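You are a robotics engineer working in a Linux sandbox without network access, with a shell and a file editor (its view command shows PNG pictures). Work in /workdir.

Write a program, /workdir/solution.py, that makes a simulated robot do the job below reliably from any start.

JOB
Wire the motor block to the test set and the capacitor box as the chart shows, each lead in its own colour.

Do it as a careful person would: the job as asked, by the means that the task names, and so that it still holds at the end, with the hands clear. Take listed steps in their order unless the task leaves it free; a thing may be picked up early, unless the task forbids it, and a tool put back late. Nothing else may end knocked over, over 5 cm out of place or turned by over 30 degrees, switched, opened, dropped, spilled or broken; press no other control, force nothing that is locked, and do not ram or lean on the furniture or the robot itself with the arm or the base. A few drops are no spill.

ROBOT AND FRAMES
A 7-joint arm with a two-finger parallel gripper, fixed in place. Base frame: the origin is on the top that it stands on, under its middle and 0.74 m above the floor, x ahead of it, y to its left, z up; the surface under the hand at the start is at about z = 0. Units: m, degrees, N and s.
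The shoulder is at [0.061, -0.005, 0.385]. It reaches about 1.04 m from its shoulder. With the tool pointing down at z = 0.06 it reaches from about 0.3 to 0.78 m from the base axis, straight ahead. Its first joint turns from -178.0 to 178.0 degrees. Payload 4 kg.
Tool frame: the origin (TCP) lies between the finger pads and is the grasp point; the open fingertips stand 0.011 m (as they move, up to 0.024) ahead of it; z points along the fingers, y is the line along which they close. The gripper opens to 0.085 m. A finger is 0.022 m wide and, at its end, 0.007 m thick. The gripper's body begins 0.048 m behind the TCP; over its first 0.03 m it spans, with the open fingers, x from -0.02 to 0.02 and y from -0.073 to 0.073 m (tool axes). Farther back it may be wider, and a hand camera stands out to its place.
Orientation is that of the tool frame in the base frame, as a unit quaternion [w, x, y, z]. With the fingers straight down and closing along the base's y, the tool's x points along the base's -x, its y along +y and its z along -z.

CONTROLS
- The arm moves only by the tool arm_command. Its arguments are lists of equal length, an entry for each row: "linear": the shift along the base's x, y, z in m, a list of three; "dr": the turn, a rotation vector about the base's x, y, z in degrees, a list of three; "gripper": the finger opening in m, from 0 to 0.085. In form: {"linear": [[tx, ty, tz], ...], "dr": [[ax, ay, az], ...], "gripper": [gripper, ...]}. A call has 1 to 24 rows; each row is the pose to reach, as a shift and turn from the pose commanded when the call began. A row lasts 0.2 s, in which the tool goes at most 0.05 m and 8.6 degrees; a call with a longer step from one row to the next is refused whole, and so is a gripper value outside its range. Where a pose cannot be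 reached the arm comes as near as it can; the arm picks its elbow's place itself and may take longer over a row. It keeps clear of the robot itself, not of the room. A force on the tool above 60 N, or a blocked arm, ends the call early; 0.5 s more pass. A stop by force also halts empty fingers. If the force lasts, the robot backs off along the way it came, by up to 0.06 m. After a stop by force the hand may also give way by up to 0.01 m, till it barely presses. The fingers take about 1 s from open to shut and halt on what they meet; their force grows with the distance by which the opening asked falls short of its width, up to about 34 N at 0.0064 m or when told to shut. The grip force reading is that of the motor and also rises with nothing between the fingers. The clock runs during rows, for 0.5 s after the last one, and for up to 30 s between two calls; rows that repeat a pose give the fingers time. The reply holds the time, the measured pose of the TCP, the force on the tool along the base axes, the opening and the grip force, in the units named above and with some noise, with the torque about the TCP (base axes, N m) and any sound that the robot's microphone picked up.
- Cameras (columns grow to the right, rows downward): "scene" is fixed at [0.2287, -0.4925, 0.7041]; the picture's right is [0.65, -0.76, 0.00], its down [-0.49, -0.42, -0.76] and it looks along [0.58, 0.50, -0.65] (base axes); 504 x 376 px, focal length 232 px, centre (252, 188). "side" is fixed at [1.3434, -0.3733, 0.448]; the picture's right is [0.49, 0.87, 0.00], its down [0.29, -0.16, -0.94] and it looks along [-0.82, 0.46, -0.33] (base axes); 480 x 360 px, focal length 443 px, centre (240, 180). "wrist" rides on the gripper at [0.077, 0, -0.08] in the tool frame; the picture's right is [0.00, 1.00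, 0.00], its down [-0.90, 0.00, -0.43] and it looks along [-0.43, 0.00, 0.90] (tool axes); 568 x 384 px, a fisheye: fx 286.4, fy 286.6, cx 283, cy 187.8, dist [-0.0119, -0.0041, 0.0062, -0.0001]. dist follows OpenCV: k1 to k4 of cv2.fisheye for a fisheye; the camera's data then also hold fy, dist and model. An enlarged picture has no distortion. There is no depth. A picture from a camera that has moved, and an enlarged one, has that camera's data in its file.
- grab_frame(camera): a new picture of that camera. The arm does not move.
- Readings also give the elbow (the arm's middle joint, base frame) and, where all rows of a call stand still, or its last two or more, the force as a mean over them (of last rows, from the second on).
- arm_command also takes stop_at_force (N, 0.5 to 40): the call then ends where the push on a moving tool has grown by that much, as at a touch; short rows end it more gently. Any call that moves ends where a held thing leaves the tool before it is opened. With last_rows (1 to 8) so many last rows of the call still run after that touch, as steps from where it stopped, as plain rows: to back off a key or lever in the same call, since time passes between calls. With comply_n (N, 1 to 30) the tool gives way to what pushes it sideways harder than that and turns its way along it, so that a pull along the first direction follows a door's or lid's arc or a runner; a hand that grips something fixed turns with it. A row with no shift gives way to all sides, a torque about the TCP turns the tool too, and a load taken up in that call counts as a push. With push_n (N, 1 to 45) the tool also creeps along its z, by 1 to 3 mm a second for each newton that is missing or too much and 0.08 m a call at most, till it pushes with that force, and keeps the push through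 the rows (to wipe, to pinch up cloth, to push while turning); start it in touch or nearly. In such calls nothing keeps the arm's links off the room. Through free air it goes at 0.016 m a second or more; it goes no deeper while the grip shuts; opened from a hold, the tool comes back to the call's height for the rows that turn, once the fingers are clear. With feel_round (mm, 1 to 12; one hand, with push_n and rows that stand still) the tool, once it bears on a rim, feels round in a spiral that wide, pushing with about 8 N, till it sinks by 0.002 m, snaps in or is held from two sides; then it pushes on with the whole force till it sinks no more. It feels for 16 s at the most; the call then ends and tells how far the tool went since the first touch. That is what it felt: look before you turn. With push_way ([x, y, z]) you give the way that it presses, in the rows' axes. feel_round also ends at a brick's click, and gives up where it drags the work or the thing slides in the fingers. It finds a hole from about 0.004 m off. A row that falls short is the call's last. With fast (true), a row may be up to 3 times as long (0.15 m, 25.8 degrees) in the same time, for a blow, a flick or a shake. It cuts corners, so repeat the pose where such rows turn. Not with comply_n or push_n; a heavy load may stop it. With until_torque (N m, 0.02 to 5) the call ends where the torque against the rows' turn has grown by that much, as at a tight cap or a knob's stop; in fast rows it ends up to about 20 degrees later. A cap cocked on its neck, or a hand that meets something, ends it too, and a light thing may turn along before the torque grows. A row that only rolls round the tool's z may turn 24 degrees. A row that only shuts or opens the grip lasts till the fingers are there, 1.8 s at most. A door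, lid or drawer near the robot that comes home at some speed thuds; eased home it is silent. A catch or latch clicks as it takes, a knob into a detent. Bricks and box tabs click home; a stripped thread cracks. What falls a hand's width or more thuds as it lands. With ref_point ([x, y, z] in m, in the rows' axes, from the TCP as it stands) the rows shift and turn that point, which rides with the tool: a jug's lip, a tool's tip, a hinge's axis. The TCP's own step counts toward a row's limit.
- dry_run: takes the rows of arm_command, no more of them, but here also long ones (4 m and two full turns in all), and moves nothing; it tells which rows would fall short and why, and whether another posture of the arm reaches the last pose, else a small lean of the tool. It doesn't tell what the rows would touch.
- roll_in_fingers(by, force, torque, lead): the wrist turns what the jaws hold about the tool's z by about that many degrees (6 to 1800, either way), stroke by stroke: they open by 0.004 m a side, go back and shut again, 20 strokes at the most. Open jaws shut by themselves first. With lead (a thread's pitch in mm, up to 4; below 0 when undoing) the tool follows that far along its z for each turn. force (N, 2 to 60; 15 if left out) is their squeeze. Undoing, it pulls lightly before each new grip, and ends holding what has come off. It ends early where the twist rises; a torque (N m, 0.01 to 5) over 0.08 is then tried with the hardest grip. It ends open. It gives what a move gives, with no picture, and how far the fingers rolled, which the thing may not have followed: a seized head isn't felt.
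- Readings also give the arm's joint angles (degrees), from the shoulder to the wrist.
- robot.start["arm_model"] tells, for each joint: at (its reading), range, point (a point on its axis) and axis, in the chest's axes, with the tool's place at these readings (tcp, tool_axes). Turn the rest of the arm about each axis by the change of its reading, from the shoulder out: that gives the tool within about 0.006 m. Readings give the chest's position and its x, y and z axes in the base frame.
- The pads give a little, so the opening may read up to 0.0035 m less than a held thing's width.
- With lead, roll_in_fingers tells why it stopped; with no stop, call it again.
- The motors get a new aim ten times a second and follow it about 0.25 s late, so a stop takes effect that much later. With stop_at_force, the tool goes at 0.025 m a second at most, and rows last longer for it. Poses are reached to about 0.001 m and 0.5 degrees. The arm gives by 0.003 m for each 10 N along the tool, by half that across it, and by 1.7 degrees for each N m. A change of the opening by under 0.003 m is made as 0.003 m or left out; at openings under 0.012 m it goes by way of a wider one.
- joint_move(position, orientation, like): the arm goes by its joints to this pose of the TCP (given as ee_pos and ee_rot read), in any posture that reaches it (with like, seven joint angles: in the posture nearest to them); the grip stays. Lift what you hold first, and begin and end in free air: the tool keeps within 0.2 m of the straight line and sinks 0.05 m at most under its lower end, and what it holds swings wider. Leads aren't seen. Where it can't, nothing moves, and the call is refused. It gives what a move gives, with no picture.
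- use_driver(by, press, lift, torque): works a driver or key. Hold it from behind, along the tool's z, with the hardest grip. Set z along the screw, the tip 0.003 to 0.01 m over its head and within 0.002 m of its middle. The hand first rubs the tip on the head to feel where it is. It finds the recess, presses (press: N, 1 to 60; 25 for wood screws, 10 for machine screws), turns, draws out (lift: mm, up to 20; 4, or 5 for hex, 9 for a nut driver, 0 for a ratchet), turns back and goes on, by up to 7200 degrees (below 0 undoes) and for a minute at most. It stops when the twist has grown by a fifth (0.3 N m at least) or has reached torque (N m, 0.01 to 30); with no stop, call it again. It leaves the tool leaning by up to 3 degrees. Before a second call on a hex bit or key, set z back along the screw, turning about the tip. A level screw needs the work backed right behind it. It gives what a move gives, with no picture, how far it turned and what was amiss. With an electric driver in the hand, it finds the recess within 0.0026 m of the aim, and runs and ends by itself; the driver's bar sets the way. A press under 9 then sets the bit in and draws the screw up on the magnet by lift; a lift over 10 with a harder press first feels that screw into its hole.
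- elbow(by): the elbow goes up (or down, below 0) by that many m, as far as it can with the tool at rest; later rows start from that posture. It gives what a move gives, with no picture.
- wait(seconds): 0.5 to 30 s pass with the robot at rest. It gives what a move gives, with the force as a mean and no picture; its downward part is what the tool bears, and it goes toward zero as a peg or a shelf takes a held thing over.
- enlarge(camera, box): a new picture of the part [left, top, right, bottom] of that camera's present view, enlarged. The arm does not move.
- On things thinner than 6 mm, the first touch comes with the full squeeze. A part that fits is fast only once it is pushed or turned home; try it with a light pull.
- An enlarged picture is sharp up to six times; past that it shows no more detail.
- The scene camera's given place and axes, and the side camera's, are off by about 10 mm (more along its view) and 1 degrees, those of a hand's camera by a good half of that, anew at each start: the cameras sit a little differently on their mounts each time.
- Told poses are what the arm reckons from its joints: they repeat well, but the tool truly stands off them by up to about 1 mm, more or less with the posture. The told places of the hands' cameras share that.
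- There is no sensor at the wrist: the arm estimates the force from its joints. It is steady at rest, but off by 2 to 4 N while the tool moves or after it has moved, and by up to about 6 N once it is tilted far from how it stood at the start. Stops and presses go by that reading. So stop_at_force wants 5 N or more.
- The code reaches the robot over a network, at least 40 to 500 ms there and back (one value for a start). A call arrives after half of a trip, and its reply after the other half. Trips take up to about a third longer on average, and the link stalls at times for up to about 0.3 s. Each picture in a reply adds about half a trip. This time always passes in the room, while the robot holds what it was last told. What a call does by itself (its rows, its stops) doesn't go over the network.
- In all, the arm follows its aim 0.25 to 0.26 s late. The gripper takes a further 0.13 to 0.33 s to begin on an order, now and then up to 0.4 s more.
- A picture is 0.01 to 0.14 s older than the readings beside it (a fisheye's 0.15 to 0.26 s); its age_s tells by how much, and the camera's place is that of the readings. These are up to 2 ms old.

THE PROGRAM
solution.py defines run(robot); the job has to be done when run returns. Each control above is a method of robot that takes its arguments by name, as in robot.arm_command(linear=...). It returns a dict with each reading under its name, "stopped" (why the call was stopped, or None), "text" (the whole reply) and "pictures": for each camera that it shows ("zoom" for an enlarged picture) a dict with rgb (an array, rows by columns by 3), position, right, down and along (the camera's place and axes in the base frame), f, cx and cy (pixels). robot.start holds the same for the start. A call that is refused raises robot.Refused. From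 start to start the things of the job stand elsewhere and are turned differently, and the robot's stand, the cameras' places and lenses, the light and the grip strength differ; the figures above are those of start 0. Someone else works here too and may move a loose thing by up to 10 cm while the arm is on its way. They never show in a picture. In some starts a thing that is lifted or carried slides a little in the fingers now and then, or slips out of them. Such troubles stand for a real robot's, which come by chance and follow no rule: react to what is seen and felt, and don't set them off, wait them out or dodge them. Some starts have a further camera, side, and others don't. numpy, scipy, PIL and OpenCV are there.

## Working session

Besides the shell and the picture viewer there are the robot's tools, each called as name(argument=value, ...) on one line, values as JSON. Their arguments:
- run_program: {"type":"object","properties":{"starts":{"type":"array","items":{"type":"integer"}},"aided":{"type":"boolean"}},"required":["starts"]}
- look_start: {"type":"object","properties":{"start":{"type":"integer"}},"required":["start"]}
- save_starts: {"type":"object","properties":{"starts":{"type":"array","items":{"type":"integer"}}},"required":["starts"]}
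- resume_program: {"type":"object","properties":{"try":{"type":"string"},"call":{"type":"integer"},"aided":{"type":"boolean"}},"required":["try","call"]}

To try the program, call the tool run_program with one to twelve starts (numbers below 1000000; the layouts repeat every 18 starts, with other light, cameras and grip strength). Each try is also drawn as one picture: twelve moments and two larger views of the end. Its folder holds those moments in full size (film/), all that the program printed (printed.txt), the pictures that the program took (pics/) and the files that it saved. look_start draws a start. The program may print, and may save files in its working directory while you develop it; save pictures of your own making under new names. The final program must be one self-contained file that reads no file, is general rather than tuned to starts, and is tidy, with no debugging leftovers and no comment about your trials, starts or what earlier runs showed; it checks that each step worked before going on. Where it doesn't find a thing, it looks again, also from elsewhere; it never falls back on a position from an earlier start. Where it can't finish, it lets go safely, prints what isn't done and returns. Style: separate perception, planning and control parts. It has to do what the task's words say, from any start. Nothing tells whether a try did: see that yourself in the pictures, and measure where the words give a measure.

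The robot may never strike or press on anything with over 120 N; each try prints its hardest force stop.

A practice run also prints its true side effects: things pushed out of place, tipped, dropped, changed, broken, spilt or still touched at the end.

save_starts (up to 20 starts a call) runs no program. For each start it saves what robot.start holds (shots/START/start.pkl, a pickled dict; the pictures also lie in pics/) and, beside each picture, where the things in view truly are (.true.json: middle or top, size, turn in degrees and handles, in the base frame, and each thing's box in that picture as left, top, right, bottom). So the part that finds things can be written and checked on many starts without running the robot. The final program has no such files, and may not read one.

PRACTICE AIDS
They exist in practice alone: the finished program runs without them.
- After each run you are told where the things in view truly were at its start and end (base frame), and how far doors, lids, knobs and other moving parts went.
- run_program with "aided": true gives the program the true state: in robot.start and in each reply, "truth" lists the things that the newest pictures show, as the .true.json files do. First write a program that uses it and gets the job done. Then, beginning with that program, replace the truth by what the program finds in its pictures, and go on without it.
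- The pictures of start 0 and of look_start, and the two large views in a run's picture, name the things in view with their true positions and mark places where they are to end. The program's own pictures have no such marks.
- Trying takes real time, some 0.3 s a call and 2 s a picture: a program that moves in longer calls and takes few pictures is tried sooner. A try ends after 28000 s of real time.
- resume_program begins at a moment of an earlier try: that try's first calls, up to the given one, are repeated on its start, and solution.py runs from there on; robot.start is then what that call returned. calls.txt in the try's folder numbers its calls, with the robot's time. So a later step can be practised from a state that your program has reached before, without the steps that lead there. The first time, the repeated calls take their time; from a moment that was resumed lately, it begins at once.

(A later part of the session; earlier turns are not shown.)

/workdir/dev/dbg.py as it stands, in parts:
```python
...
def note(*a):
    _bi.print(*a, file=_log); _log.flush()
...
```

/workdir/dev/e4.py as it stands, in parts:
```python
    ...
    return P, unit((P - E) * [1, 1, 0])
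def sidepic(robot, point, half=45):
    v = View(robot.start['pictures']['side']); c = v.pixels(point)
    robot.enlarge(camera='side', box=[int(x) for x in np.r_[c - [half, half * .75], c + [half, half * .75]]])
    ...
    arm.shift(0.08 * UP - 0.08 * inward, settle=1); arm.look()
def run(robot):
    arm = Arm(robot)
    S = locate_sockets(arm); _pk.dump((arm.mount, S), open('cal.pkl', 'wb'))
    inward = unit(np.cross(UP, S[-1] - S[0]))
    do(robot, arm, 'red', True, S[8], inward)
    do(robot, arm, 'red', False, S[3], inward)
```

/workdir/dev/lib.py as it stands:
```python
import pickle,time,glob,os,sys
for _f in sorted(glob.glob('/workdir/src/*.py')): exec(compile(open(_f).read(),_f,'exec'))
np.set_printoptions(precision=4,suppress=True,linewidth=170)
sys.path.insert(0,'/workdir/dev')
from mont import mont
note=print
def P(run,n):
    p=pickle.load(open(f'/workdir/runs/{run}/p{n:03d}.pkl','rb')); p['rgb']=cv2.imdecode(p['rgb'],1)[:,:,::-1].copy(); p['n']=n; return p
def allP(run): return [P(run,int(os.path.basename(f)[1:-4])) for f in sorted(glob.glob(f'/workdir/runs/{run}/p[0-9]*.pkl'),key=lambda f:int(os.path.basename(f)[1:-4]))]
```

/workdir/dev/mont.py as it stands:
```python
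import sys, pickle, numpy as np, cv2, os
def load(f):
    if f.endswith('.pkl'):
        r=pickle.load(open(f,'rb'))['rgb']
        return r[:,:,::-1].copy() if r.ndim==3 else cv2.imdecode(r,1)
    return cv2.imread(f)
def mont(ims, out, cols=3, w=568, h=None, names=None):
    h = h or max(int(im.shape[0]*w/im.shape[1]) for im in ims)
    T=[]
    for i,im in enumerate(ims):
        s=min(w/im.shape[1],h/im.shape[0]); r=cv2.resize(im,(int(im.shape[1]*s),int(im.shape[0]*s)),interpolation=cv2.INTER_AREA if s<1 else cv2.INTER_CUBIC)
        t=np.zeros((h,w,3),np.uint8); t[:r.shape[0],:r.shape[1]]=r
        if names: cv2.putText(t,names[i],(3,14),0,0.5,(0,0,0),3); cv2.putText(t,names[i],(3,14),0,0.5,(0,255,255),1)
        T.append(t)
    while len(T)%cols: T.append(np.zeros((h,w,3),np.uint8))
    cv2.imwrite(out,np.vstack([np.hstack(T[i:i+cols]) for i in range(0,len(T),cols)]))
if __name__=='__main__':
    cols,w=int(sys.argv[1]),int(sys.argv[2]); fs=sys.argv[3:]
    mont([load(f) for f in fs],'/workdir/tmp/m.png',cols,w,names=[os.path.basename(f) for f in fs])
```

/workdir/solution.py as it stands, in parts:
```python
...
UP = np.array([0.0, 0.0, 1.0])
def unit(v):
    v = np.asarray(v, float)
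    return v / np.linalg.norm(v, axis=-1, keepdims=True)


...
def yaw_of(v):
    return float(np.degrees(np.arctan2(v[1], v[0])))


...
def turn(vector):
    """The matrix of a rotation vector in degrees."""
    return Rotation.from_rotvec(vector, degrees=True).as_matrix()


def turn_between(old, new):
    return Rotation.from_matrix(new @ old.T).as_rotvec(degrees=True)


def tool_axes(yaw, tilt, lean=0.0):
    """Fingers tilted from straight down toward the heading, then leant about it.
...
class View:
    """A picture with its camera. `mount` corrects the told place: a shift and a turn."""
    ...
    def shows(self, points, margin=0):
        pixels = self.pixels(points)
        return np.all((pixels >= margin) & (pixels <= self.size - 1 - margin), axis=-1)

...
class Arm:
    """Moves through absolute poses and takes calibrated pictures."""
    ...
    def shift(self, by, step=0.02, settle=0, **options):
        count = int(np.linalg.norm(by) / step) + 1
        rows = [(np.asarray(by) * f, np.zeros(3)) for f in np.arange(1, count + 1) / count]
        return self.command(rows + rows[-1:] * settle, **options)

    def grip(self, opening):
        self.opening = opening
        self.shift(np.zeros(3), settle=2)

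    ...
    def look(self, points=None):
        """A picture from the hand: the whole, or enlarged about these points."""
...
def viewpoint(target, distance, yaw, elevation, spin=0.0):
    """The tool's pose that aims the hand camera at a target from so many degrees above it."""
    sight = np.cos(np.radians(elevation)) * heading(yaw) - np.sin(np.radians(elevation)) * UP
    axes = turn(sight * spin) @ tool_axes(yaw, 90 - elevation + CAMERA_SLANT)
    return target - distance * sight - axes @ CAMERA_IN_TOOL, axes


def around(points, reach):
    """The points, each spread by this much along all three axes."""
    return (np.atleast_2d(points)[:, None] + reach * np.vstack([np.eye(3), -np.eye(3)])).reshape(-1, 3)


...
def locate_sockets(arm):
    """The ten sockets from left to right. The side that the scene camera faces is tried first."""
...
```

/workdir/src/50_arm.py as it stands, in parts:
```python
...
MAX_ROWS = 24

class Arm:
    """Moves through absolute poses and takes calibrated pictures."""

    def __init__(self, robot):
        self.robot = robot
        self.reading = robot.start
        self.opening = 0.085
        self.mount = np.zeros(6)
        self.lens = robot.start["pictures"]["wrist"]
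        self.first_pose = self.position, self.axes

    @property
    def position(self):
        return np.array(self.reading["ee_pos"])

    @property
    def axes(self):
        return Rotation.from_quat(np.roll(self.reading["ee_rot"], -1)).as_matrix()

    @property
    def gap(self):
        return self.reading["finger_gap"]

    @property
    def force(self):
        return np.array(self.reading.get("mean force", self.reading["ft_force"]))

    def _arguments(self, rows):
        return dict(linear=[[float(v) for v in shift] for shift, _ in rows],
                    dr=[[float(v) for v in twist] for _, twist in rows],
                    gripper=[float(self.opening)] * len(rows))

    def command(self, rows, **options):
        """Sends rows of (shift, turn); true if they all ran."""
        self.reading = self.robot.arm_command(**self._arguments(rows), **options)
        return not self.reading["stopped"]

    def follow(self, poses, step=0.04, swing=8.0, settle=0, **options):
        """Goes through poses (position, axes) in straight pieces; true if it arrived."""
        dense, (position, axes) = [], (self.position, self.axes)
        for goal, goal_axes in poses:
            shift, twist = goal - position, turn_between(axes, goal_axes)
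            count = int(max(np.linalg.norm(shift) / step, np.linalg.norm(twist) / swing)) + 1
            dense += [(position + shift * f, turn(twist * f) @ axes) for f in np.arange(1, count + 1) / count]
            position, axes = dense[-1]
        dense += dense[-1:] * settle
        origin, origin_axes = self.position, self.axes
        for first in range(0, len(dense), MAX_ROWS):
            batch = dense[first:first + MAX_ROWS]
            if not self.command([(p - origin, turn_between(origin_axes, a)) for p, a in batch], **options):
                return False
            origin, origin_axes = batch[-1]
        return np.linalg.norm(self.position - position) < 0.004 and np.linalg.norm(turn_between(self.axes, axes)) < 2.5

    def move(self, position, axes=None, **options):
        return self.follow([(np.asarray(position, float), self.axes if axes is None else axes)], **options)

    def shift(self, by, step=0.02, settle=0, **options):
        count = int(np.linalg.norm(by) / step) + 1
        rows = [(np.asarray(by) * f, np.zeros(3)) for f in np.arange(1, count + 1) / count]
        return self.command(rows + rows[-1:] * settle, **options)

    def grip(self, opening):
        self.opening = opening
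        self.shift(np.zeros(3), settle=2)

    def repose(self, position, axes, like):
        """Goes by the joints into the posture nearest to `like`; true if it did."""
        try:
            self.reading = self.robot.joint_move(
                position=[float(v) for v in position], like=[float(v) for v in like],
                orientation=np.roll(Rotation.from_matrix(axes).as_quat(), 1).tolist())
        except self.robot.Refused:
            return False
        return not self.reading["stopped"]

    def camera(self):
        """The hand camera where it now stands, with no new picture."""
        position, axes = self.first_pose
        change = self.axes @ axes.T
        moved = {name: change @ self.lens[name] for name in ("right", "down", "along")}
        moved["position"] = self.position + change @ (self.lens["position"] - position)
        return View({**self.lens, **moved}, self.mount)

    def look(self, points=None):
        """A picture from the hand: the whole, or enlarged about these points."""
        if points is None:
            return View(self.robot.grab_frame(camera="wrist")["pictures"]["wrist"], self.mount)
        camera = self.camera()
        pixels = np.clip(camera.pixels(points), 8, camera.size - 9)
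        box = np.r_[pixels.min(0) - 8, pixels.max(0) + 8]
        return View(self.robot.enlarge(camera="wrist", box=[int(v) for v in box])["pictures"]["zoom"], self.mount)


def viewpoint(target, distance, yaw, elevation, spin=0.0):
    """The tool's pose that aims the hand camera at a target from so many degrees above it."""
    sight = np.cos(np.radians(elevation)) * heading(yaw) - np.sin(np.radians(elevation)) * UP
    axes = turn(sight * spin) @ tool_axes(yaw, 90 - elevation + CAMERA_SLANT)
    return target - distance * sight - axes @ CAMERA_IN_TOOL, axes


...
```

View /workdir/tmp/m.png

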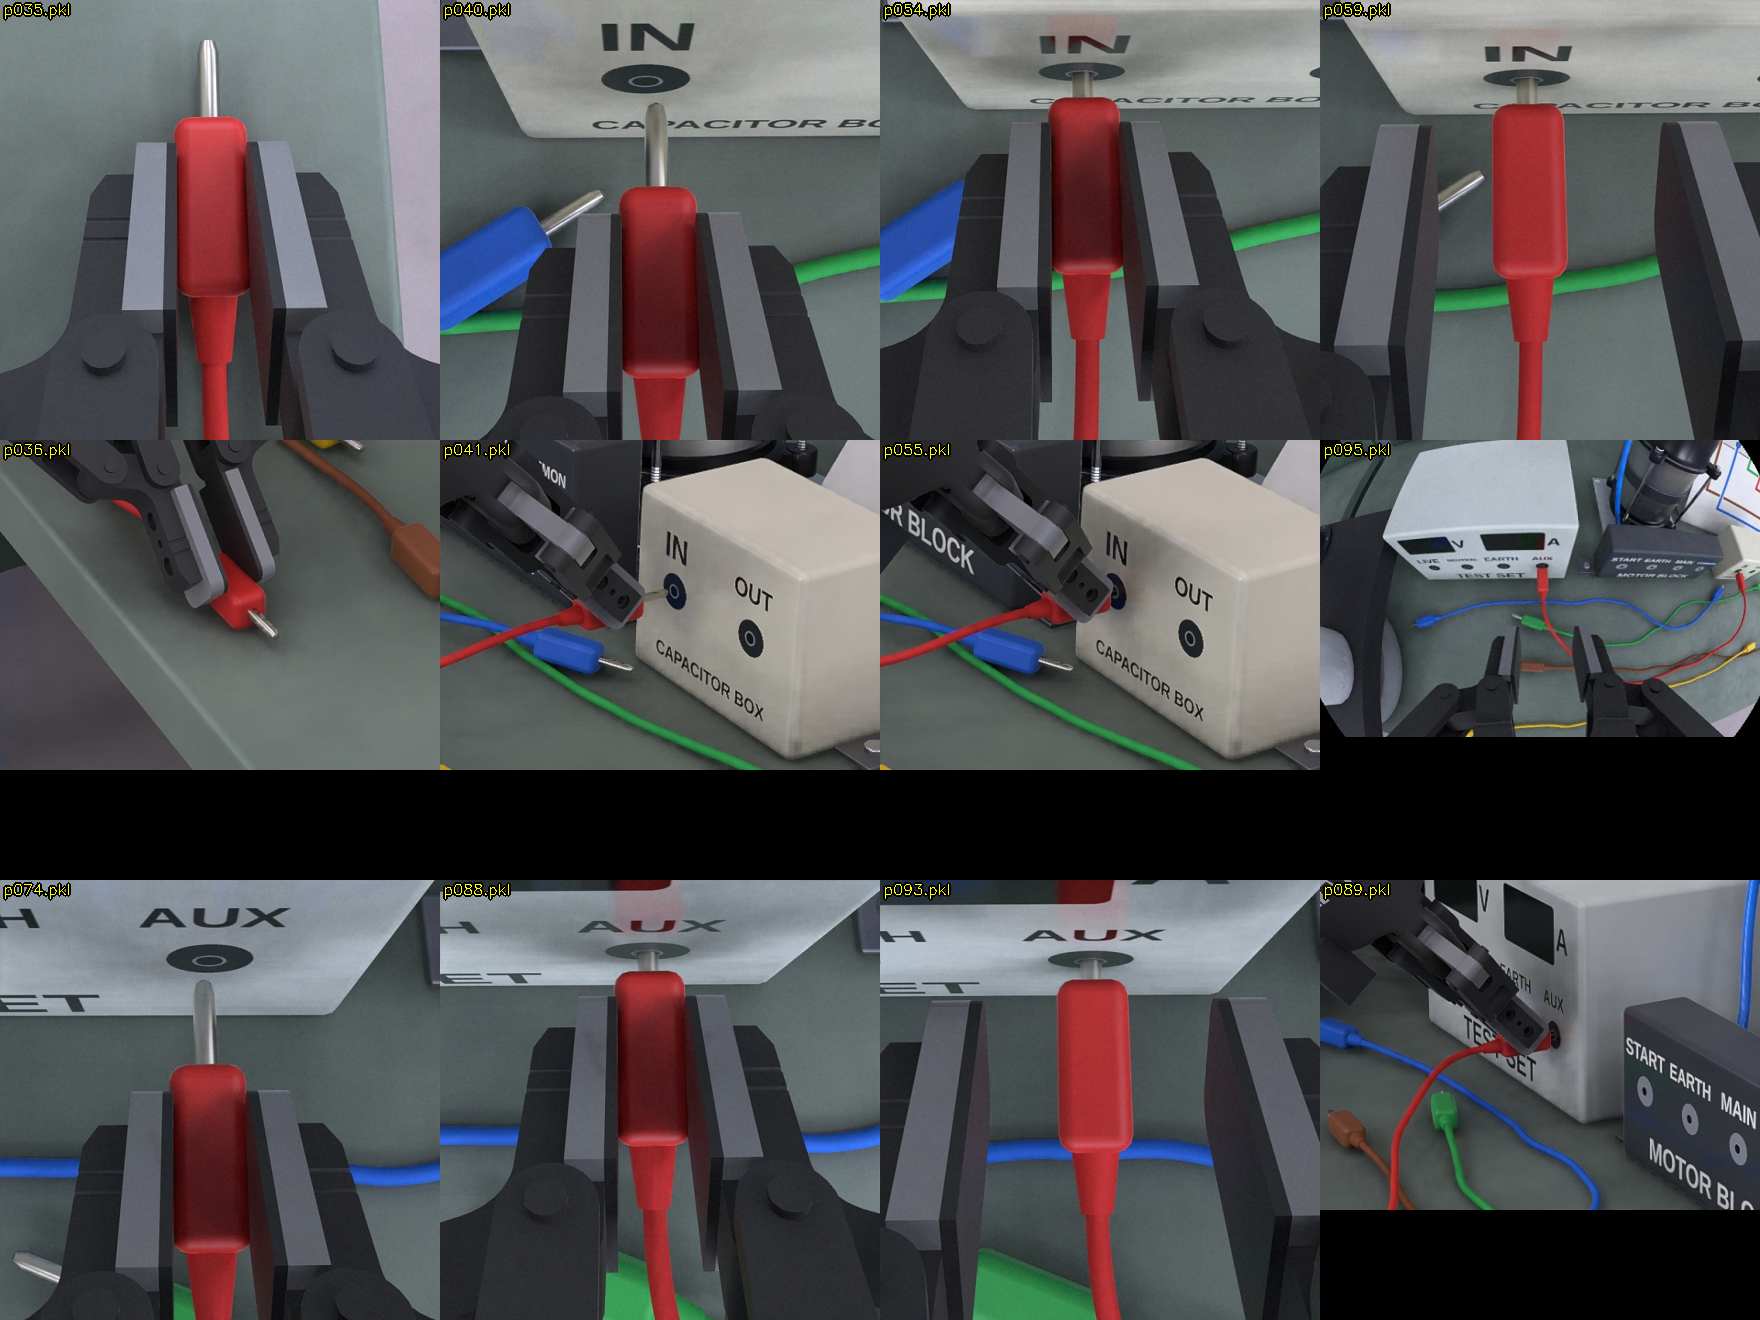

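```bash
cd /workdir; python3 - <<'EOF'
s=open('dev/e4.py').read()
s=s[:s.index('def sidepic')]+'''
def run(robot):
    robot.start['pictures'] = robot.grab_frame(camera='wrist')['pictures']
    arm = Arm(robot); arm.opening = 0
    arm.mount = np.array([-0.006,-0.008,0.0049,-0.3421,0.5885,0.3473]); S = np.array([0.6649,0.1489,0.0456]); inward = np.array([0,1.,0])
    def st():
        arm.look(around(S - 0.02 * inward, 0.032)); note([(t['centre'], t['tilt']) for t in robot.truth if t['name'] == 'red test plug'])
    arm.shift(0.022 * inward, step=0.002, settle=2); st()
    for i in range(8):
        arm.shift(0.003 * inward, settle=2); st()
        if arm.force @ inward < -42: break
    arm.shift(np.zeros(3), settle=5, comply_n=2); st()
    arm.grip(0.03); st()
    arm.grip(0)
    for i in range(10):
        arm.shift(-0.003 * inward, settle=2); 
    st()
    arm.shift(np.zeros(3), settle=10, push_n=30, push_way=[0, 1, 0], feel_round=4); st()
    note(robot.dry_run(linear=[[0,-.1,.1],[0.5,-.1,.1]], dr=[[0,0,0],[0,0,90]], gripper=[0,0]))
    note(robot.dry_run(linear=[[0,-.1,.1],[-0.3,-.1,.1]], dr=[[0,0,0],[0,0,90]], gripper=[0,0]))
    note(robot.dry_run(linear=[[0,-.1,.1],[-0.3,-.1,.1]], dr=[[0,0,0],[0,0,170]], gripper=[0,0]))
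'''
open('dev/e5.py','w').write(s)
EOF
cat src/*.py dev/e5.py dev/dbg.py > solution.py
```

```text
(no output)
```

resume_program(try="005_start0", call=39, aided=true)

```text
start 0: the program ran to its end; ended at 102 s after 40 calls; force stops 0; side effects: wt red lead b is still touched; picture: runs/006_start0/film.png
truly, at the start (base frame, m): red test lead middle [0.538, -0.076, 0.003]; red test plug middle [0.282, -0.081, 0.007], turned -173.0 degrees; red test plug middle [0.794, -0.07, 0.007], turned 167.0 degrees; blue test lead middle [0.395, 0.1, 0.005]; blue test plug middle [0.147, 0.083, 0.007], turned -71.0 degrees; blue test plug middle [0.632, 0.121, 0.008], turned 96.0 degrees; yellow test lead middle [0.458, -0.029, 0.003]; yellow test plug middle [0.205, -0.071, 0.007], turned -113.0 degrees; yellow test plug middle [0.71, 0.013, 0.007], turned 9.0 degrees; brown test lead middle [0.556, 0.013, 0.003]; brown test plug middle [0.301, 0.028, 0.007], turned -164.0 degrees; brown test plug middle [0.812, -0.002, 0.007], turned 126.0 degrees; green test lead middle [0.546, 0.092, 0.003]; green test plug middle [0.302, 0.087, 0.007], turned 96.0 degrees; green test plug middle [0.796, 0.133, 0.007], turned 166.0 degrees
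truly, at the end (base frame, m): red test lead middle [0.507, -0.023, 0.012]; red test plug middle [0.267, -0.081, 0.007], turned 144.0 degrees; red test plug middle [0.664, 0.138, 0.045], turned -3.0 degrees; blue test lead middle [0.395, 0.1, 0.005]; blue test plug middle [0.147, 0.083, 0.007], turned -71.0 degrees; blue test plug middle [0.632, 0.121, 0.008], turned 96.0 degrees; yellow test lead middle [0.458, -0.029, 0.003]; yellow test plug middle [0.205, -0.071, 0.007], turned -113.0 degrees; yellow test plug middle [0.71, 0.013, 0.007], turned 9.0 degrees; brown test lead middle [0.556, 0.013, 0.003]; brown test plug middle [0.301, 0.028, 0.007], turned -164.0 degrees; brown test plug middle [0.812, -0.002, 0.007], turned 126.0 degrees; green test lead middle [0.546, 0.092, 0.003]; green test plug middle [0.302, 0.087, 0.007], turned 96.0 degrees; green test plug middle [0.796, 0.133, 0.007], turned 166.0 degrees; wiring chart middle [0.814, 0.322, 0.133], turned -12.0 degrees
```

```bash
cd /workdir; sed "s/'truth.*//" runs/006*/log.txt | cut -c1-630  | grep -v "pic$"
```

```text
  [2] arm_c t=52.9 p=[0.6641, 0.1152, 0.0646] F=[-6.55, -11.43, 1.7] g=0.0128 q=[-24, 77, -34, 64, -12, 53, 110] 
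[([0.265, -0.081, 0.007], 90), ([0.664, 0.132, 0.045], 89)]
  [4] arm_c t=54.3 p=[0.6641, 0.1157, 0.0647] F=[-6.73, -13.98, 1.66] g=0.0128 q=[-24, 77, -34, 64, -12, 53, 110] 
[([0.266, -0.081, 0.007], 90), ([0.664, 0.132, 0.045], 89)]
  [6] arm_c t=55.7 p=[0.6641, 0.1163, 0.0648] F=[-7.8, -16.48, 2.07] g=0.0128 q=[-24, 77, -34, 64, -12, 53, 110] 
[([0.266, -0.081, 0.007], 90), ([0.664, 0.133, 0.046], 89)]
  [8] arm_c t=57.1 p=[0.6644, 0.117, 0.0648] F=[-8.96, -19.67, 3.14] g=0.0131 q=[-24, 77, -34, 64, -12, 53, 110] 
[([0.266, -0.081, 0.007], 90), ([0.664, 0.133, 0.046], 89)]
  [10] arm_c t=58.6 p=[0.6644, 0.1173, 0.0649] F=[-9.12, -21.98, 3.15] g=0.0131 q=[-23, 77, -33, 64, -12, 52, 110] 
[([0.266, -0.081, 0.007], 90), ([0.664, 0.134, 0.046], 89)]
  [12] arm_c t=59.9 p=[0.6643, 0.1217, 0.0646] F=[-9.15, -21.29, 3.04] g=0.0131 q=[-23, 77, -34, 64, -12, 52, 110] heard: snap 
[([0.267, -0.081, 0.007], 90), ([0.664, 0.138, 0.045], 89)]
  [14] arm_c t=61.3 p=[0.6643, 0.1217, 0.0646] F=[-10.72, -24.66, 3.44] g=0.0131 q=[-23, 77, -34, 64, -12, 52, 109] 
[([0.267, -0.081, 0.007], 90), ([0.664, 0.138, 0.045], 89)]
  [16] arm_c t=62.7 p=[0.6642, 0.1218, 0.0647] F=[-11.93, -28.72, 4.1] g=0.0131 q=[-23, 76, -34, 64, -12, 52, 109] 
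[([0.267, -0.081, 0.007], 90), ([0.664, 0.138, 0.045], 89)]
  [18] arm_c t=64.1 p=[0.6642, 0.1219, 0.0647] F=[-13.52, -32.1, 4.69] g=0.0131 q=[-23, 76, -33, 65, -12, 52, 109] 
[([0.267, -0.081, 0.007], 90), ([0.664, 0.138, 0.045], 89)]
  [20] arm_c t=66.1 p=[0.6643, 0.1219, 0.0647] F=[-13.38, -32.09, 4.46] g=0.0131 q=[-23, 76, -33, 65, -12, 52, 109] 
[([0.267, -0.081, 0.007], 90), ([0.664, 0.138, 0.045], 89)]
  [22] arm_c t=69.0 p=[0.6642, 0.1219, 0.0647] F=[-0.83, -2.1, -0.38] g=0.0301 q=[-23, 76, -33, 64, -12, 52, 109] 
[([0.267, -0.081, 0.007], 90), ([0.664, 0.138, 0.045], 89)]
  [24] arm_c t=71.0 p=[0.6642, 0.1219, 0.0647] F=[-0.75, -2.17, -0.44] g=0.0128 q=[-23, 76, -33, 64, -12, 52, 109] 
  [25] arm_c t=72.3 p=[0.6642, 0.1219, 0.0645] F=[-10.98, -27.14, 3.75] g=0.0128 q=[-23, 76, -34, 65, -11, 51, 109] 
  [26] arm_c t=73.5 p=[0.6643, 0.1219, 0.0644] F=[-9.87, -24.06, 2.98] g=0.0128 q=[-23, 76, -34, 64, -11, 52, 109] 
  [27] arm_c t=74.9 p=[0.6643, 0.1218, 0.0643] F=[-8.23, -20.56, 2.35] g=0.0128 q=[-23, 77, -34, 64, -11, 52, 109] 
  [28] arm_c t=76.1 p=[0.6643, 0.1218, 0.0643] F=[-6.76, -16.93, 1.67] g=0.0128 q=[-23, 77, -34, 64, -11, 52, 110] 
  [29] arm_c t=77.3 p=[0.6642, 0.1218, 0.0642] F=[-5.27, -13.44, 1.06] g=0.0128 q=[-23, 77, -34, 64, -11, 52, 110] 
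  [30] arm_c t=78.5 p=[0.6642, 0.1217, 0.0641] F=[-4.81, -9.46, 0.64] g=0.0128 q=[-24, 77, -34, 64, -11, 52, 110] 
  [31] arm_c t=79.8 p=[0.6643, 0.1218, 0.0639] F=[-3.23, -5.94, -0.2] g=0.0128 q=[-24, 77, -34, 64, -12, 52, 110] 
  [32] arm_c t=81.0 p=[0.6643, 0.1217, 0.0638] F=[-2.82, -3.49, -0.45] g=0.0128 q=[-24, 77, -34, 64, -12, 52, 110] 
  [33] arm_c t=82.2 p=[0.6643, 0.1216, 0.0637] F=[-2.29, -0.1, -0.45] g=0.0128 q=[-24, 77, -34, 64, -12, 52, 110] 
  [34] arm_c t=83.4 p=[0.6643, 0.1215, 0.0636] F=[-0.59, 4.12, -0.45] g=0.0128 q=[-24, 77, -34, 64, -12, 52, 110] 
[([0.267, -0.081, 0.007], 90), ([0.664, 0.138, 0.045], 91)]
  [36] arm_c t=101.0 p=[0.6645, 0.1218, 0.0641] F=[-1.45, -8.81, -0.52] g=0.0128 q=[-23, 77, -34, 63, -11, 54, 108] the tool went since the first touch: [0.0001, 0.0001, 0.0001] 
[([0.267, -0.081, 0.007], 90), ([0.664, 0.138, 0.045], 90)]
  [38] dry would fall short: row 2 (row 2: joint 4 at its end (1 is at the shoulder); short by 0.44 m and 79.0 degrees; no clear posture reaches the last pose from here)
{'stopped': None, 'text': 'would fall short: row 2 (row 2: joint 4 at its end (1 is at the shoulder); short by 0.44 m and 79.0 degrees; no clear posture reaches the last pose from here)', 'would fall short': 'row 2 (row 2: joint 4 at its end (1 is at the shoulder); short by 0.44 m and 79.0 degrees; no clear posture reaches the last pose from here)', 
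  [39] dry every row is in reach
{'stopped': None, 'text': 'every row is in reach', 'every row is in reach': '', 
  [40] dry every row is in reach
{'stopped': None, 'text': 'every row is in reach', 'every row is in reach': '', 
```

```bash
cd /workdir; python3 - <<'EOF'
s=open('src/50_arm.py').read()
a=s.index('class Arm:'); b=s.index('def viewpoint')
s=s[:a]+'''class Arm:
    """Moves through absolute poses and takes calibrated pictures.

    The arm is springy, so the commanded pose (`aim`) is kept apart from the measured one.
    """

    def __init__(self, robot):
        self.robot = robot
        self.reading = robot.start
        self.aim = self.position, self.axes
        self.opening = 0.085
        self.mount = np.zeros(6)
        self.lens = robot.start["pictures"]["wrist"]
        self.perches = []
        self._note_perch(self.lens)

    @property
    def position(self):
        return np.array(self.reading["ee_pos"])

    @property
    def axes(self):
        return Rotation.from_quat(np.roll(self.reading["ee_rot"], -1)).as_matrix()

    @property
    def gap(self):
        return self.reading["finger_gap"]

    @property
    def force(self):
        return np.array(self.reading.get("mean force", self.reading["ft_force"]))

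    def _rows(self, poses):
        position, axes = self.aim
        return dict(linear=[(p - position).tolist() for p, _ in poses],
                    dr=[turn_between(axes, a).tolist() for _, a in poses],
                    gripper=[float(self.opening)] * len(poses))

    def follow(self, poses, step=0.04, swing=8.0, settle=0, **options):
        """Goes through poses (position, axes) in straight pieces; true if nothing ended it early."""
        dense = [self.aim]
        for goal, goal_axes in poses:
            position, axes = dense[-1]
            shift, twist = goal - position, turn_between(axes, goal_axes)
            count = int(max(np.linalg.norm(shift) / step, np.linalg.norm(twist) / swing)) + 1
            dense += [(position + shift * f, turn(twist * f) @ axes) for f in np.arange(1, count + 1) / count]
        dense = dense[1:] + dense[-1:] * settle
        for first in range(0, len(dense), MAX_ROWS):
            batch = dense[first:first + MAX_ROWS]
            self.reading = self.robot.arm_command(**self._rows(batch), **options)
            if self.reading["stopped"] or "out of reach" in self.reading["text"]:
                self.aim = self.position, self.axes
                return False
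            self.aim = batch[-1]
        return True

    def can_follow(self, poses):
        return "fall short" not in self.robot.dry_run(**self._rows(poses))["text"]

    def move(self, position, axes, **options):
        return self.follow([(np.asarray(position, float), axes)], **options)

    def shift(self, by, **options):
        return self.move(self.aim[0] + by, self.aim[1], **options)

    def grip(self, opening):
        self.opening = opening
        self.shift(np.zeros(3), settle=2)

    def repose(self, position, axes, like):
        """Goes by the joints into the posture nearest to `like`; true if it did."""
        try:
            self.reading = self.robot.joint_move(
                position=[float(v) for v in position], like=[float(v) for v in like],
                orientation=np.roll(Rotation.from_matrix(axes).as_quat(), 1).tolist())
        except self.robot.Refused:
            return False
        arrived = not self.reading["stopped"] and np.linalg.norm(self.position - position) < 0.005
        self.aim = (np.asarray(position, float), axes) if arrived else (self.position, self.axes)
        return arrived

    def _note_perch(self, picture):
        told = [picture["right"], picture["down"], picture["along"], picture["position"] - self.position]
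        self.perches.append(np.array(told) @ self.axes)

    def _placed(self, picture, position, axes):
        right, down, along, offset = np.median(self.perches, axis=0) @ axes.T
        return View({**picture, "right": right, "down": down, "along": along, "position": position + offset},
                    self.mount)

    def camera(self):
        """The hand camera where it now stands, with no new picture."""
        return self._placed(self.lens, self.position, self.axes)

    def in_tool(self, view):
        """The same picture with its camera given in the tool's frame."""
        return self._placed(view.picture, np.zeros(3), np.eye(3))

    def look(self, points=None):
        """A picture from the hand: the whole, or enlarged about these points."""
        if points is None:
            picture = self.robot.grab_frame(camera="wrist")["pictures"]["wrist"]
        else:
            camera = self.camera()
            pixels = np.clip(camera.pixels(points), 4, camera.size - 5)
            box = [int(v) for v in np.r_[pixels.min(0) - 4, pixels.max(0) + 4]]
            picture = self.robot.enlarge(camera="wrist", box=box)["pictures"]["zoom"]
        self._note_perch(picture)
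        return View(picture, self.mount)


'''+s[b:]
open('src/50_arm.py','w').write(s)
s=open('dev/e4.py').read()
s=s[:s.index('def sidepic')]+'''
def run(robot):
    robot.start['pictures'] = robot.grab_frame(camera='wrist')['pictures']
    arm = Arm(robot); arm.opening = 0
    arm.mount = np.array([-0.006,-0.008,0.0049,-0.3421,0.5885,0.3473]); S = np.array([0.6649,0.1489,0.0456]); inward = np.array([0,1.,0])
    def st(*a):
        arm.look(around(S - 0.025 * inward, 0.036)); note(*a, [(t['centre'], t['tilt']) for t in robot.truth if t['name'] == 'red test plug'][-1], arm.force)
    R0 = arm.aim[1]; p0 = np.array([0.6642, 0.1002, 0.064]); tip = np.array([0.0183, 0, 0.0454]); T = p0 + R0 @ tip
    for dx, dz, pitch in [(0, 0, 0), (0, 0.003, 0), (0, -0.003, 0), (0.003, 0, 0), (0, .0045, 0), (0, 0, 8), (0, 0, -8), (0, 0, 15), (0, 0, 22)]:
        R = turn([pitch, 0, 0]) @ R0; p = T + [dx, 0, dz] - R @ tip
        arm.move(p, R, step=0.004, settle=1); st('before', dx, dz, pitch)
        arm.shift(0.018 * inward, step=0.003, settle=2); st('   after')
        arm.shift(-0.035 * inward, step=0.004, settle=2)
    arm.move(p0 + [0, 0.003, 0.0045], R0, step=0.004)
    arm.shift(np.zeros(3), settle=10, push_n=12, push_way=[0, 1, 0], feel_round=6); st('feel')
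    arm.shift(np.zeros(3), settle=2); st('still'); arm.shift(-0.001 * inward, settle=2); st('back1'); note(arm.aim[0])
    arm.shift(-0.035 * inward, step=0.004, settle=2); note(arm.aim[0])
    arm.aim = arm.position, arm.axes
    arm.move([0.7, 0.06, 0.03], tool_axes(40, 45)); arm.grip(0.025); arm.shift(0.08 * UP)
    for c, yaw, tilt in [([0.755, 0.128, 0], 50, 45), ([0.745, 0.003, 0], 0, 20)]:
        R = tool_axes(yaw, tilt); G = c - R @ [-0.011, 0, 0.023]; arm.opening = 0.02
        arm.move(G + 0.05 * UP, R, settle=1); arm.look(around(c, 0.05))
        for z in (0.003, 0.001, -0.001, -0.003): arm.move(G + z * UP, R, step=0.01, settle=3)
        arm.grip(0); arm.look(around(c, 0.05)); arm.shift(0.05 * UP, step=0.02, settle=1); arm.look(); robot.enlarge(camera='side', box=[200, 170, 400, 320])
        arm.shift([0.03, -0.06, 0], step=0.02); arm.shift(-0.042 * UP, step=0.02); arm.grip(0.02); arm.shift(0.08 * UP, settle=1); arm.look()
'''
open('dev/e5.py','w').write(s)
EOF
cat src/*.py dev/e5.py dev/dbg.py > solution.py
```

```text
(no output)
```

resume_program(try="005_start0", call=39, aided=true)

```text
start 0: the program ran to its end; ended at 173 s after 89 calls; force stops 0; side effects: none; picture: runs/007_start0/film.png
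truly, at the start (base frame, m): red test lead middle [0.538, -0.076, 0.003]; red test plug middle [0.282, -0.081, 0.007], turned -173.0 degrees; red test plug middle [0.794, -0.07, 0.007], turned 167.0 degrees; blue test lead middle [0.395, 0.1, 0.005]; blue test plug middle [0.147, 0.083, 0.007], turned -71.0 degrees; blue test plug middle [0.632, 0.121, 0.008], turned 96.0 degrees; yellow test lead middle [0.458, -0.029, 0.003]; yellow test plug middle [0.205, -0.071, 0.007], turned -113.0 degrees; yellow test plug middle [0.71, 0.013, 0.007], turned 9.0 degrees; brown test lead middle [0.556, 0.013, 0.003]; brown test plug middle [0.301, 0.028, 0.007], turned -164.0 degrees; brown test plug middle [0.812, -0.002, 0.007], turned 126.0 degrees; green test lead middle [0.546, 0.092, 0.003]; green test plug middle [0.302, 0.087, 0.007], turned 96.0 degrees; green test plug middle [0.796, 0.133, 0.007], turned 166.0 degrees
truly, at the end (base frame, m): red test lead middle [0.508, -0.057, 0.005]; red test plug middle [0.265, -0.081, 0.007], turned -109.0 degrees; red test plug middle [0.716, 0.072, 0.007], turned 44.0 degrees; blue test lead middle [0.398, 0.101, 0.003]; blue test plug middle [0.147, 0.083, 0.007], turned -124.0 degrees; blue test plug middle [0.648, 0.117, 0.007], turned -140.0 degrees; yellow test lead middle [0.459, -0.032, 0.004]; yellow test plug middle [0.205, -0.071, 0.007], turned -162.0 degrees; yellow test plug middle [0.711, 0.013, 0.007], turned 163.0 degrees; brown test lead middle [0.594, -0.018, 0.003]; brown test plug middle [0.344, 0.026, 0.007], turned -116.0 degrees; brown test plug middle [0.843, -0.059, 0.007], turned 0.0 degrees; green test lead middle [0.584, 0.054, 0.005]; green test plug middle [0.333, 0.084, 0.007], turned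 -114.0 degrees; green test plug middle [0.82, 0.099, 0.007], turned 89.0 degrees; wiring chart middle [0.814, 0.322, 0.133], turned -12.0 degrees
```

```bash
cd /workdir; sed "s/q=\[[^]]*\]//" runs/007*/log.txt | awk '/the tool went/{f=1} f||!/^  \[/' | cut -c1-330  | grep -v "pic$"; ls runs/007*/*.pkl | tail -10
```

```text
before 0 0 0 ([0.664, 0.117, 0.044], 90) [-1.  -1.9  0.1]
   after ([0.664, 0.131, 0.045], 90) [-2.31 -7.69  1.85]
before 0 0.003 0 ([0.664, 0.117, 0.048], 93) [-2.2 -1.9 -0.1]
   after ([0.665, 0.122, 0.047], 92) [ -5.16 -17.48   0.77]
before 0 -0.003 0 ([0.664, 0.117, 0.041], 93) [-1.  -0.9 -0.3]
   after ([0.665, 0.122, 0.041], 92) [ -4.8  -16.76   2.1 ]
before 0.003 0 0 ([0.667, 0.118, 0.044], 93) [-0.8 -1.6 -1.3]
   after ([0.668, 0.122, 0.044], 92) [ -5.53 -16.32   1.96]
before 0 0.0045 0 ([0.664, 0.117, 0.049], 93) [-0.5 -0.6 -0.1]
   after ([0.665, 0.122, 0.049], 92) [ -4.68 -16.53   1.94]
before 0 0 8 ([0.664, 0.117, 0.04], 101) [-2.6 -1.2 -0.5]
   after ([0.664, 0.126, 0.04], 101) [ -4.84 -12.94   0.87]
before 0 0 -8 ([0.665, 0.117, 0.049], 85) [-0.6 -1.4 -0.3]
   after ([0.664, 0.127, 0.048], 84) [ -3.71 -11.49  -0.29]
before 0 0 15 ([0.664, 0.118, 0.037], 107) [-1.5 -2.5 -1. ]
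   after ([0.664, 0.126, 0.037], 107) [ -7.17 -15.86   0.96]
before 0 0 22 ([0.664, 0.119, 0.034], 114) [-1.4 -2.3 -1.2]
   after ([0.664, 0.127, 0.034], 114) [ -7.23 -16.02   2.57]
  [48] arm_c t=125.5 p=[0.6634, 0.1159, 0.0647] F=[-1.22, -8.07, 0.3] g=0.0128  the tool went since the first touch: [-0.0016, 0.011, -0.0034] stopped in row 11: it sank and bears again, or is held from two sides; the commanded pose is now the measured one STOP stopped in row 11: it sank and bears again, or is held from two side
feel ([0.664, 0.132, 0.045], 90) [-1.22 -8.07  0.3 ]
  [50] arm_c t=126.8 p=[0.6634, 0.1159, 0.0647] F=[-0.91, -1.67, 0.35] g=0.0128  
still ([0.664, 0.132, 0.045], 90) [-0.91 -1.67  0.35]
  [52] arm_c t=128.4 p=[0.6634, 0.1159, 0.0646] F=[-0.2, 0.76, -0.08] g=0.0128  
back1 ([0.664, 0.132, 0.045], 90) [-0.2   0.76 -0.08]
[0.6634 0.1149 0.0647]
  [54] arm_c t=131.4 p=[0.6628, 0.0794, 0.0645] F=[-0.64, -0.49, -0.92] g=0.0128  
[0.6634 0.0799 0.0647]
  [55] arm_c t=133.4 p=[0.7001, 0.0596, 0.0303] F=[-1.0, 0.1, -0.6] g=0.0128  
  [56] arm_c t=135.2 p=[0.6998, 0.0601, 0.0302] F=[-0.59, 0.19, -0.79] g=0.0248  
  [57] arm_c t=136.5 p=[0.6999, 0.0604, 0.1101] F=[-0.8, 0.0, -1.8] g=0.0248  
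  [58] arm_c t=137.9 p=[0.7501, 0.1224, 0.0741] F=[0.2, -0.8, -0.7] g=0.02  
  [60] arm_c t=140.3 p=[0.75, 0.1219, 0.027] F=[-1.05, -0.8, -0.48] g=0.02  
  [61] arm_c t=141.7 p=[0.7502, 0.1216, 0.0249] F=[0.13, -0.21, -0.49] g=0.02  
  [62] arm_c t=143.1 p=[0.7504, 0.1216, 0.0247] F=[-0.38, 0.21, 1.97] g=0.02  
  [63] arm_c t=144.6 p=[0.7505, 0.1216, 0.0247] F=[-1.62, -0.09, 4.08] g=0.02  
  [64] arm_c t=146.9 p=[0.7502, 0.1224, 0.0248] F=[-1.51, -0.15, 4.32] g=0.0029  
  [66] arm_c t=148.6 p=[0.7492, 0.122, 0.0706] F=[0.2, -0.7, -1.2] g=0.0029  
  [69] arm_c t=150.3 p=[0.78, 0.0615, 0.0711] F=[-0.5, -0.7, -1.3] g=0.0029  
  [70] arm_c t=151.5 p=[0.7802, 0.0615, 0.0297] F=[0.1, 0.5, -0.4] g=0.0029  
  [71] arm_c t=153.2 p=[0.78, 0.0618, 0.0294] F=[0.56, 0.28, -1.03] g=0.0196  
  [72] arm_c t=154.4 p=[0.78, 0.0622, 0.109] F=[-0.5, -0.5, -1.5] g=0.0196  
  [74] arm_c t=156.8 p=[0.7479, 0.0034, 0.0763] F=[1.1, 0.2, -0.4] g=0.0196  
  [76] arm_c t=159.2 p=[0.7477, 0.0034, 0.0284] F=[0.54, 0.26, -0.59] g=0.0196  
  [77] arm_c t=160.6 p=[0.7475, 0.0036, 0.0265] F=[0.18, 0.13, 1.09] g=0.0196  
  [78] arm_c t=162.0 p=[0.7477, 0.0036, 0.0265] F=[-1.26, 0.13, 4.15] g=0.0196  
  [79] arm_c t=163.4 p=[0.7477, 0.0036, 0.0265] F=[-3.26, 0.16, 7.32] g=0.0196  
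  [80] arm_c t=165.4 p=[0.7495, 0.0032, 0.0263] F=[-1.35, 0.28, 6.52] g=0.0029  
  [82] arm_c t=167.0 p=[0.7475, 0.0031, 0.073] F=[0.7, -0.6, -0.7] g=0.0029  
  [85] arm_c t=168.8 p=[0.7776, -0.0573, 0.0722] F=[0.0, 1.7, 0.3] g=0.0029  
  [86] arm_c t=170.2 p=[0.7781, -0.0567, 0.0305] F=[0.1, -0.3, -0.3] g=0.0029  
  [87] arm_c t=171.8 p=[0.7776, -0.0569, 0.0301] F=[-0.2, 0.59, -0.09] g=0.02  
  [88] arm_c t=173.2 p=[0.7779, -0.0565, 0.1111] F=[1.6, -0.1, 0.4] g=0.02  
runs/007_start0/p059.pkl
runs/007_start0/p065.pkl
runs/007_start0/p067.pkl
runs/007_start0/p068.pkl
runs/007_start0/p073.pkl
runs/007_start0/p075.pkl
runs/007_start0/p081.pkl
runs/007_start0/p083.pkl
runs/007_start0/p084.pkl
runs/007_start0/p089.pkl
```

```bash
cd /workdir/runs/007_start0; python3 ../../dev/mont.py 3 480 p0{67,68,73,83,84,89}.pkl
```

```text
(no output)
```

View /workdir/tmp/m.png

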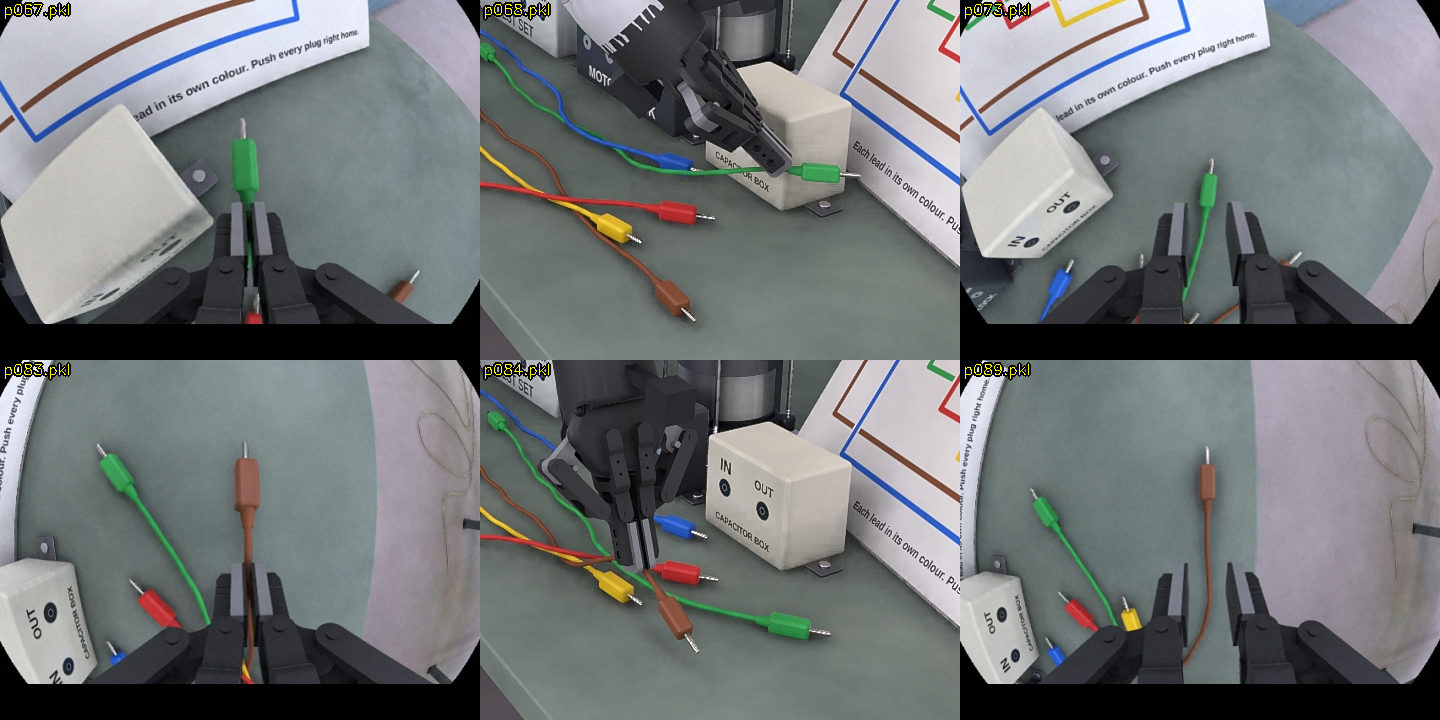

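```bash
cd /workdir
cat > dev/e6.py <<'EOF'
def run(robot):
    arm = Arm(robot)
    arm.grip(0.024)
    v = View(robot.start['pictures']['side']); px = v.pixels(around(arm.position + [0, 0, 0.1], 0.14))
    if v.shows(arm.position + [0, 0, 0.1]):
        px = np.clip(px, 0, v.size); robot.enlarge(camera='side', box=[int(x) for x in np.r_[px.min(0), px.max(0)]])
    arm.opening = 0.085
    S = locate_sockets(arm); _pk.dump((arm.mount, S, robot.n), open('cal.pkl', 'wb'))
    inward = unit(np.cross(UP, S[-1] - S[0])); right = np.cross(inward, UP); yaw = yaw_of(inward)
    arm.opening = 0.085
    T = S[-1] + 0.08 * right + 0.2 * inward + 0.1 * UP
    arm.move(*viewpoint(T, 0.5, yaw - 20, 30), settle=2); arm.look(); arm.look(around(T, 0.26))
    O = S.mean(0) * [1, 1, 0]
    for x, a, b in ((0.27, 0.03, 0.39), (0.49, 0.33, 0.67), (0.68, 0.61, 0.99)):
        arm.move(*viewpoint(np.array([x, O[1], 0]) - 0.12 * inward, 0.34, yaw, 102), settle=2)
        arm.look([np.array([u, O[1], 0]) - d * inward for u in (a, b) for d in (-0.04, 0.12, 0.28)])
    arm.opening = 0.04
    robot.grab_frame(camera='side'); TT = robot.truth
    k = 0
    for t in sorted([t for t in TT if 'plug' in t['name']], key=lambda t: -t['centre'][0]):
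        Pc = np.array(t['centre'])
        E = min([np.array(c) for l in TT if l['name'] == t['name'].replace('plug', 'lead') for c in l['corners']] or [Pc + 1], key=lambda c: np.linalg.norm(c - Pc))
        if (O - Pc) @ inward < 0.065 or Pc[0] < 0.6: continue
        d = unit((Pc - E) * [1, 1, 0]); R = tool_axes(yaw_of(d), 45)
        G = Pc * [1, 1, 0] - 0.0076 * d + 0.0015 * UP - R @ [-0.011, 0, 0.023]
        if k == 0: arm.move(G + 0.15 * UP, R)
        arm.move(G + 0.05 * UP - 0.04 * inward, R, settle=2); arm.look(around(Pc, 0.045))
        arm.move(G + 0.05 * UP, R, settle=2); arm.look(around(Pc, 0.045))
        k += 1
        arm.opening = 0.085
EOF
cat src/*.py dev/e6.py dev/dbg.py > solution.py
```

```text
(no output)
```

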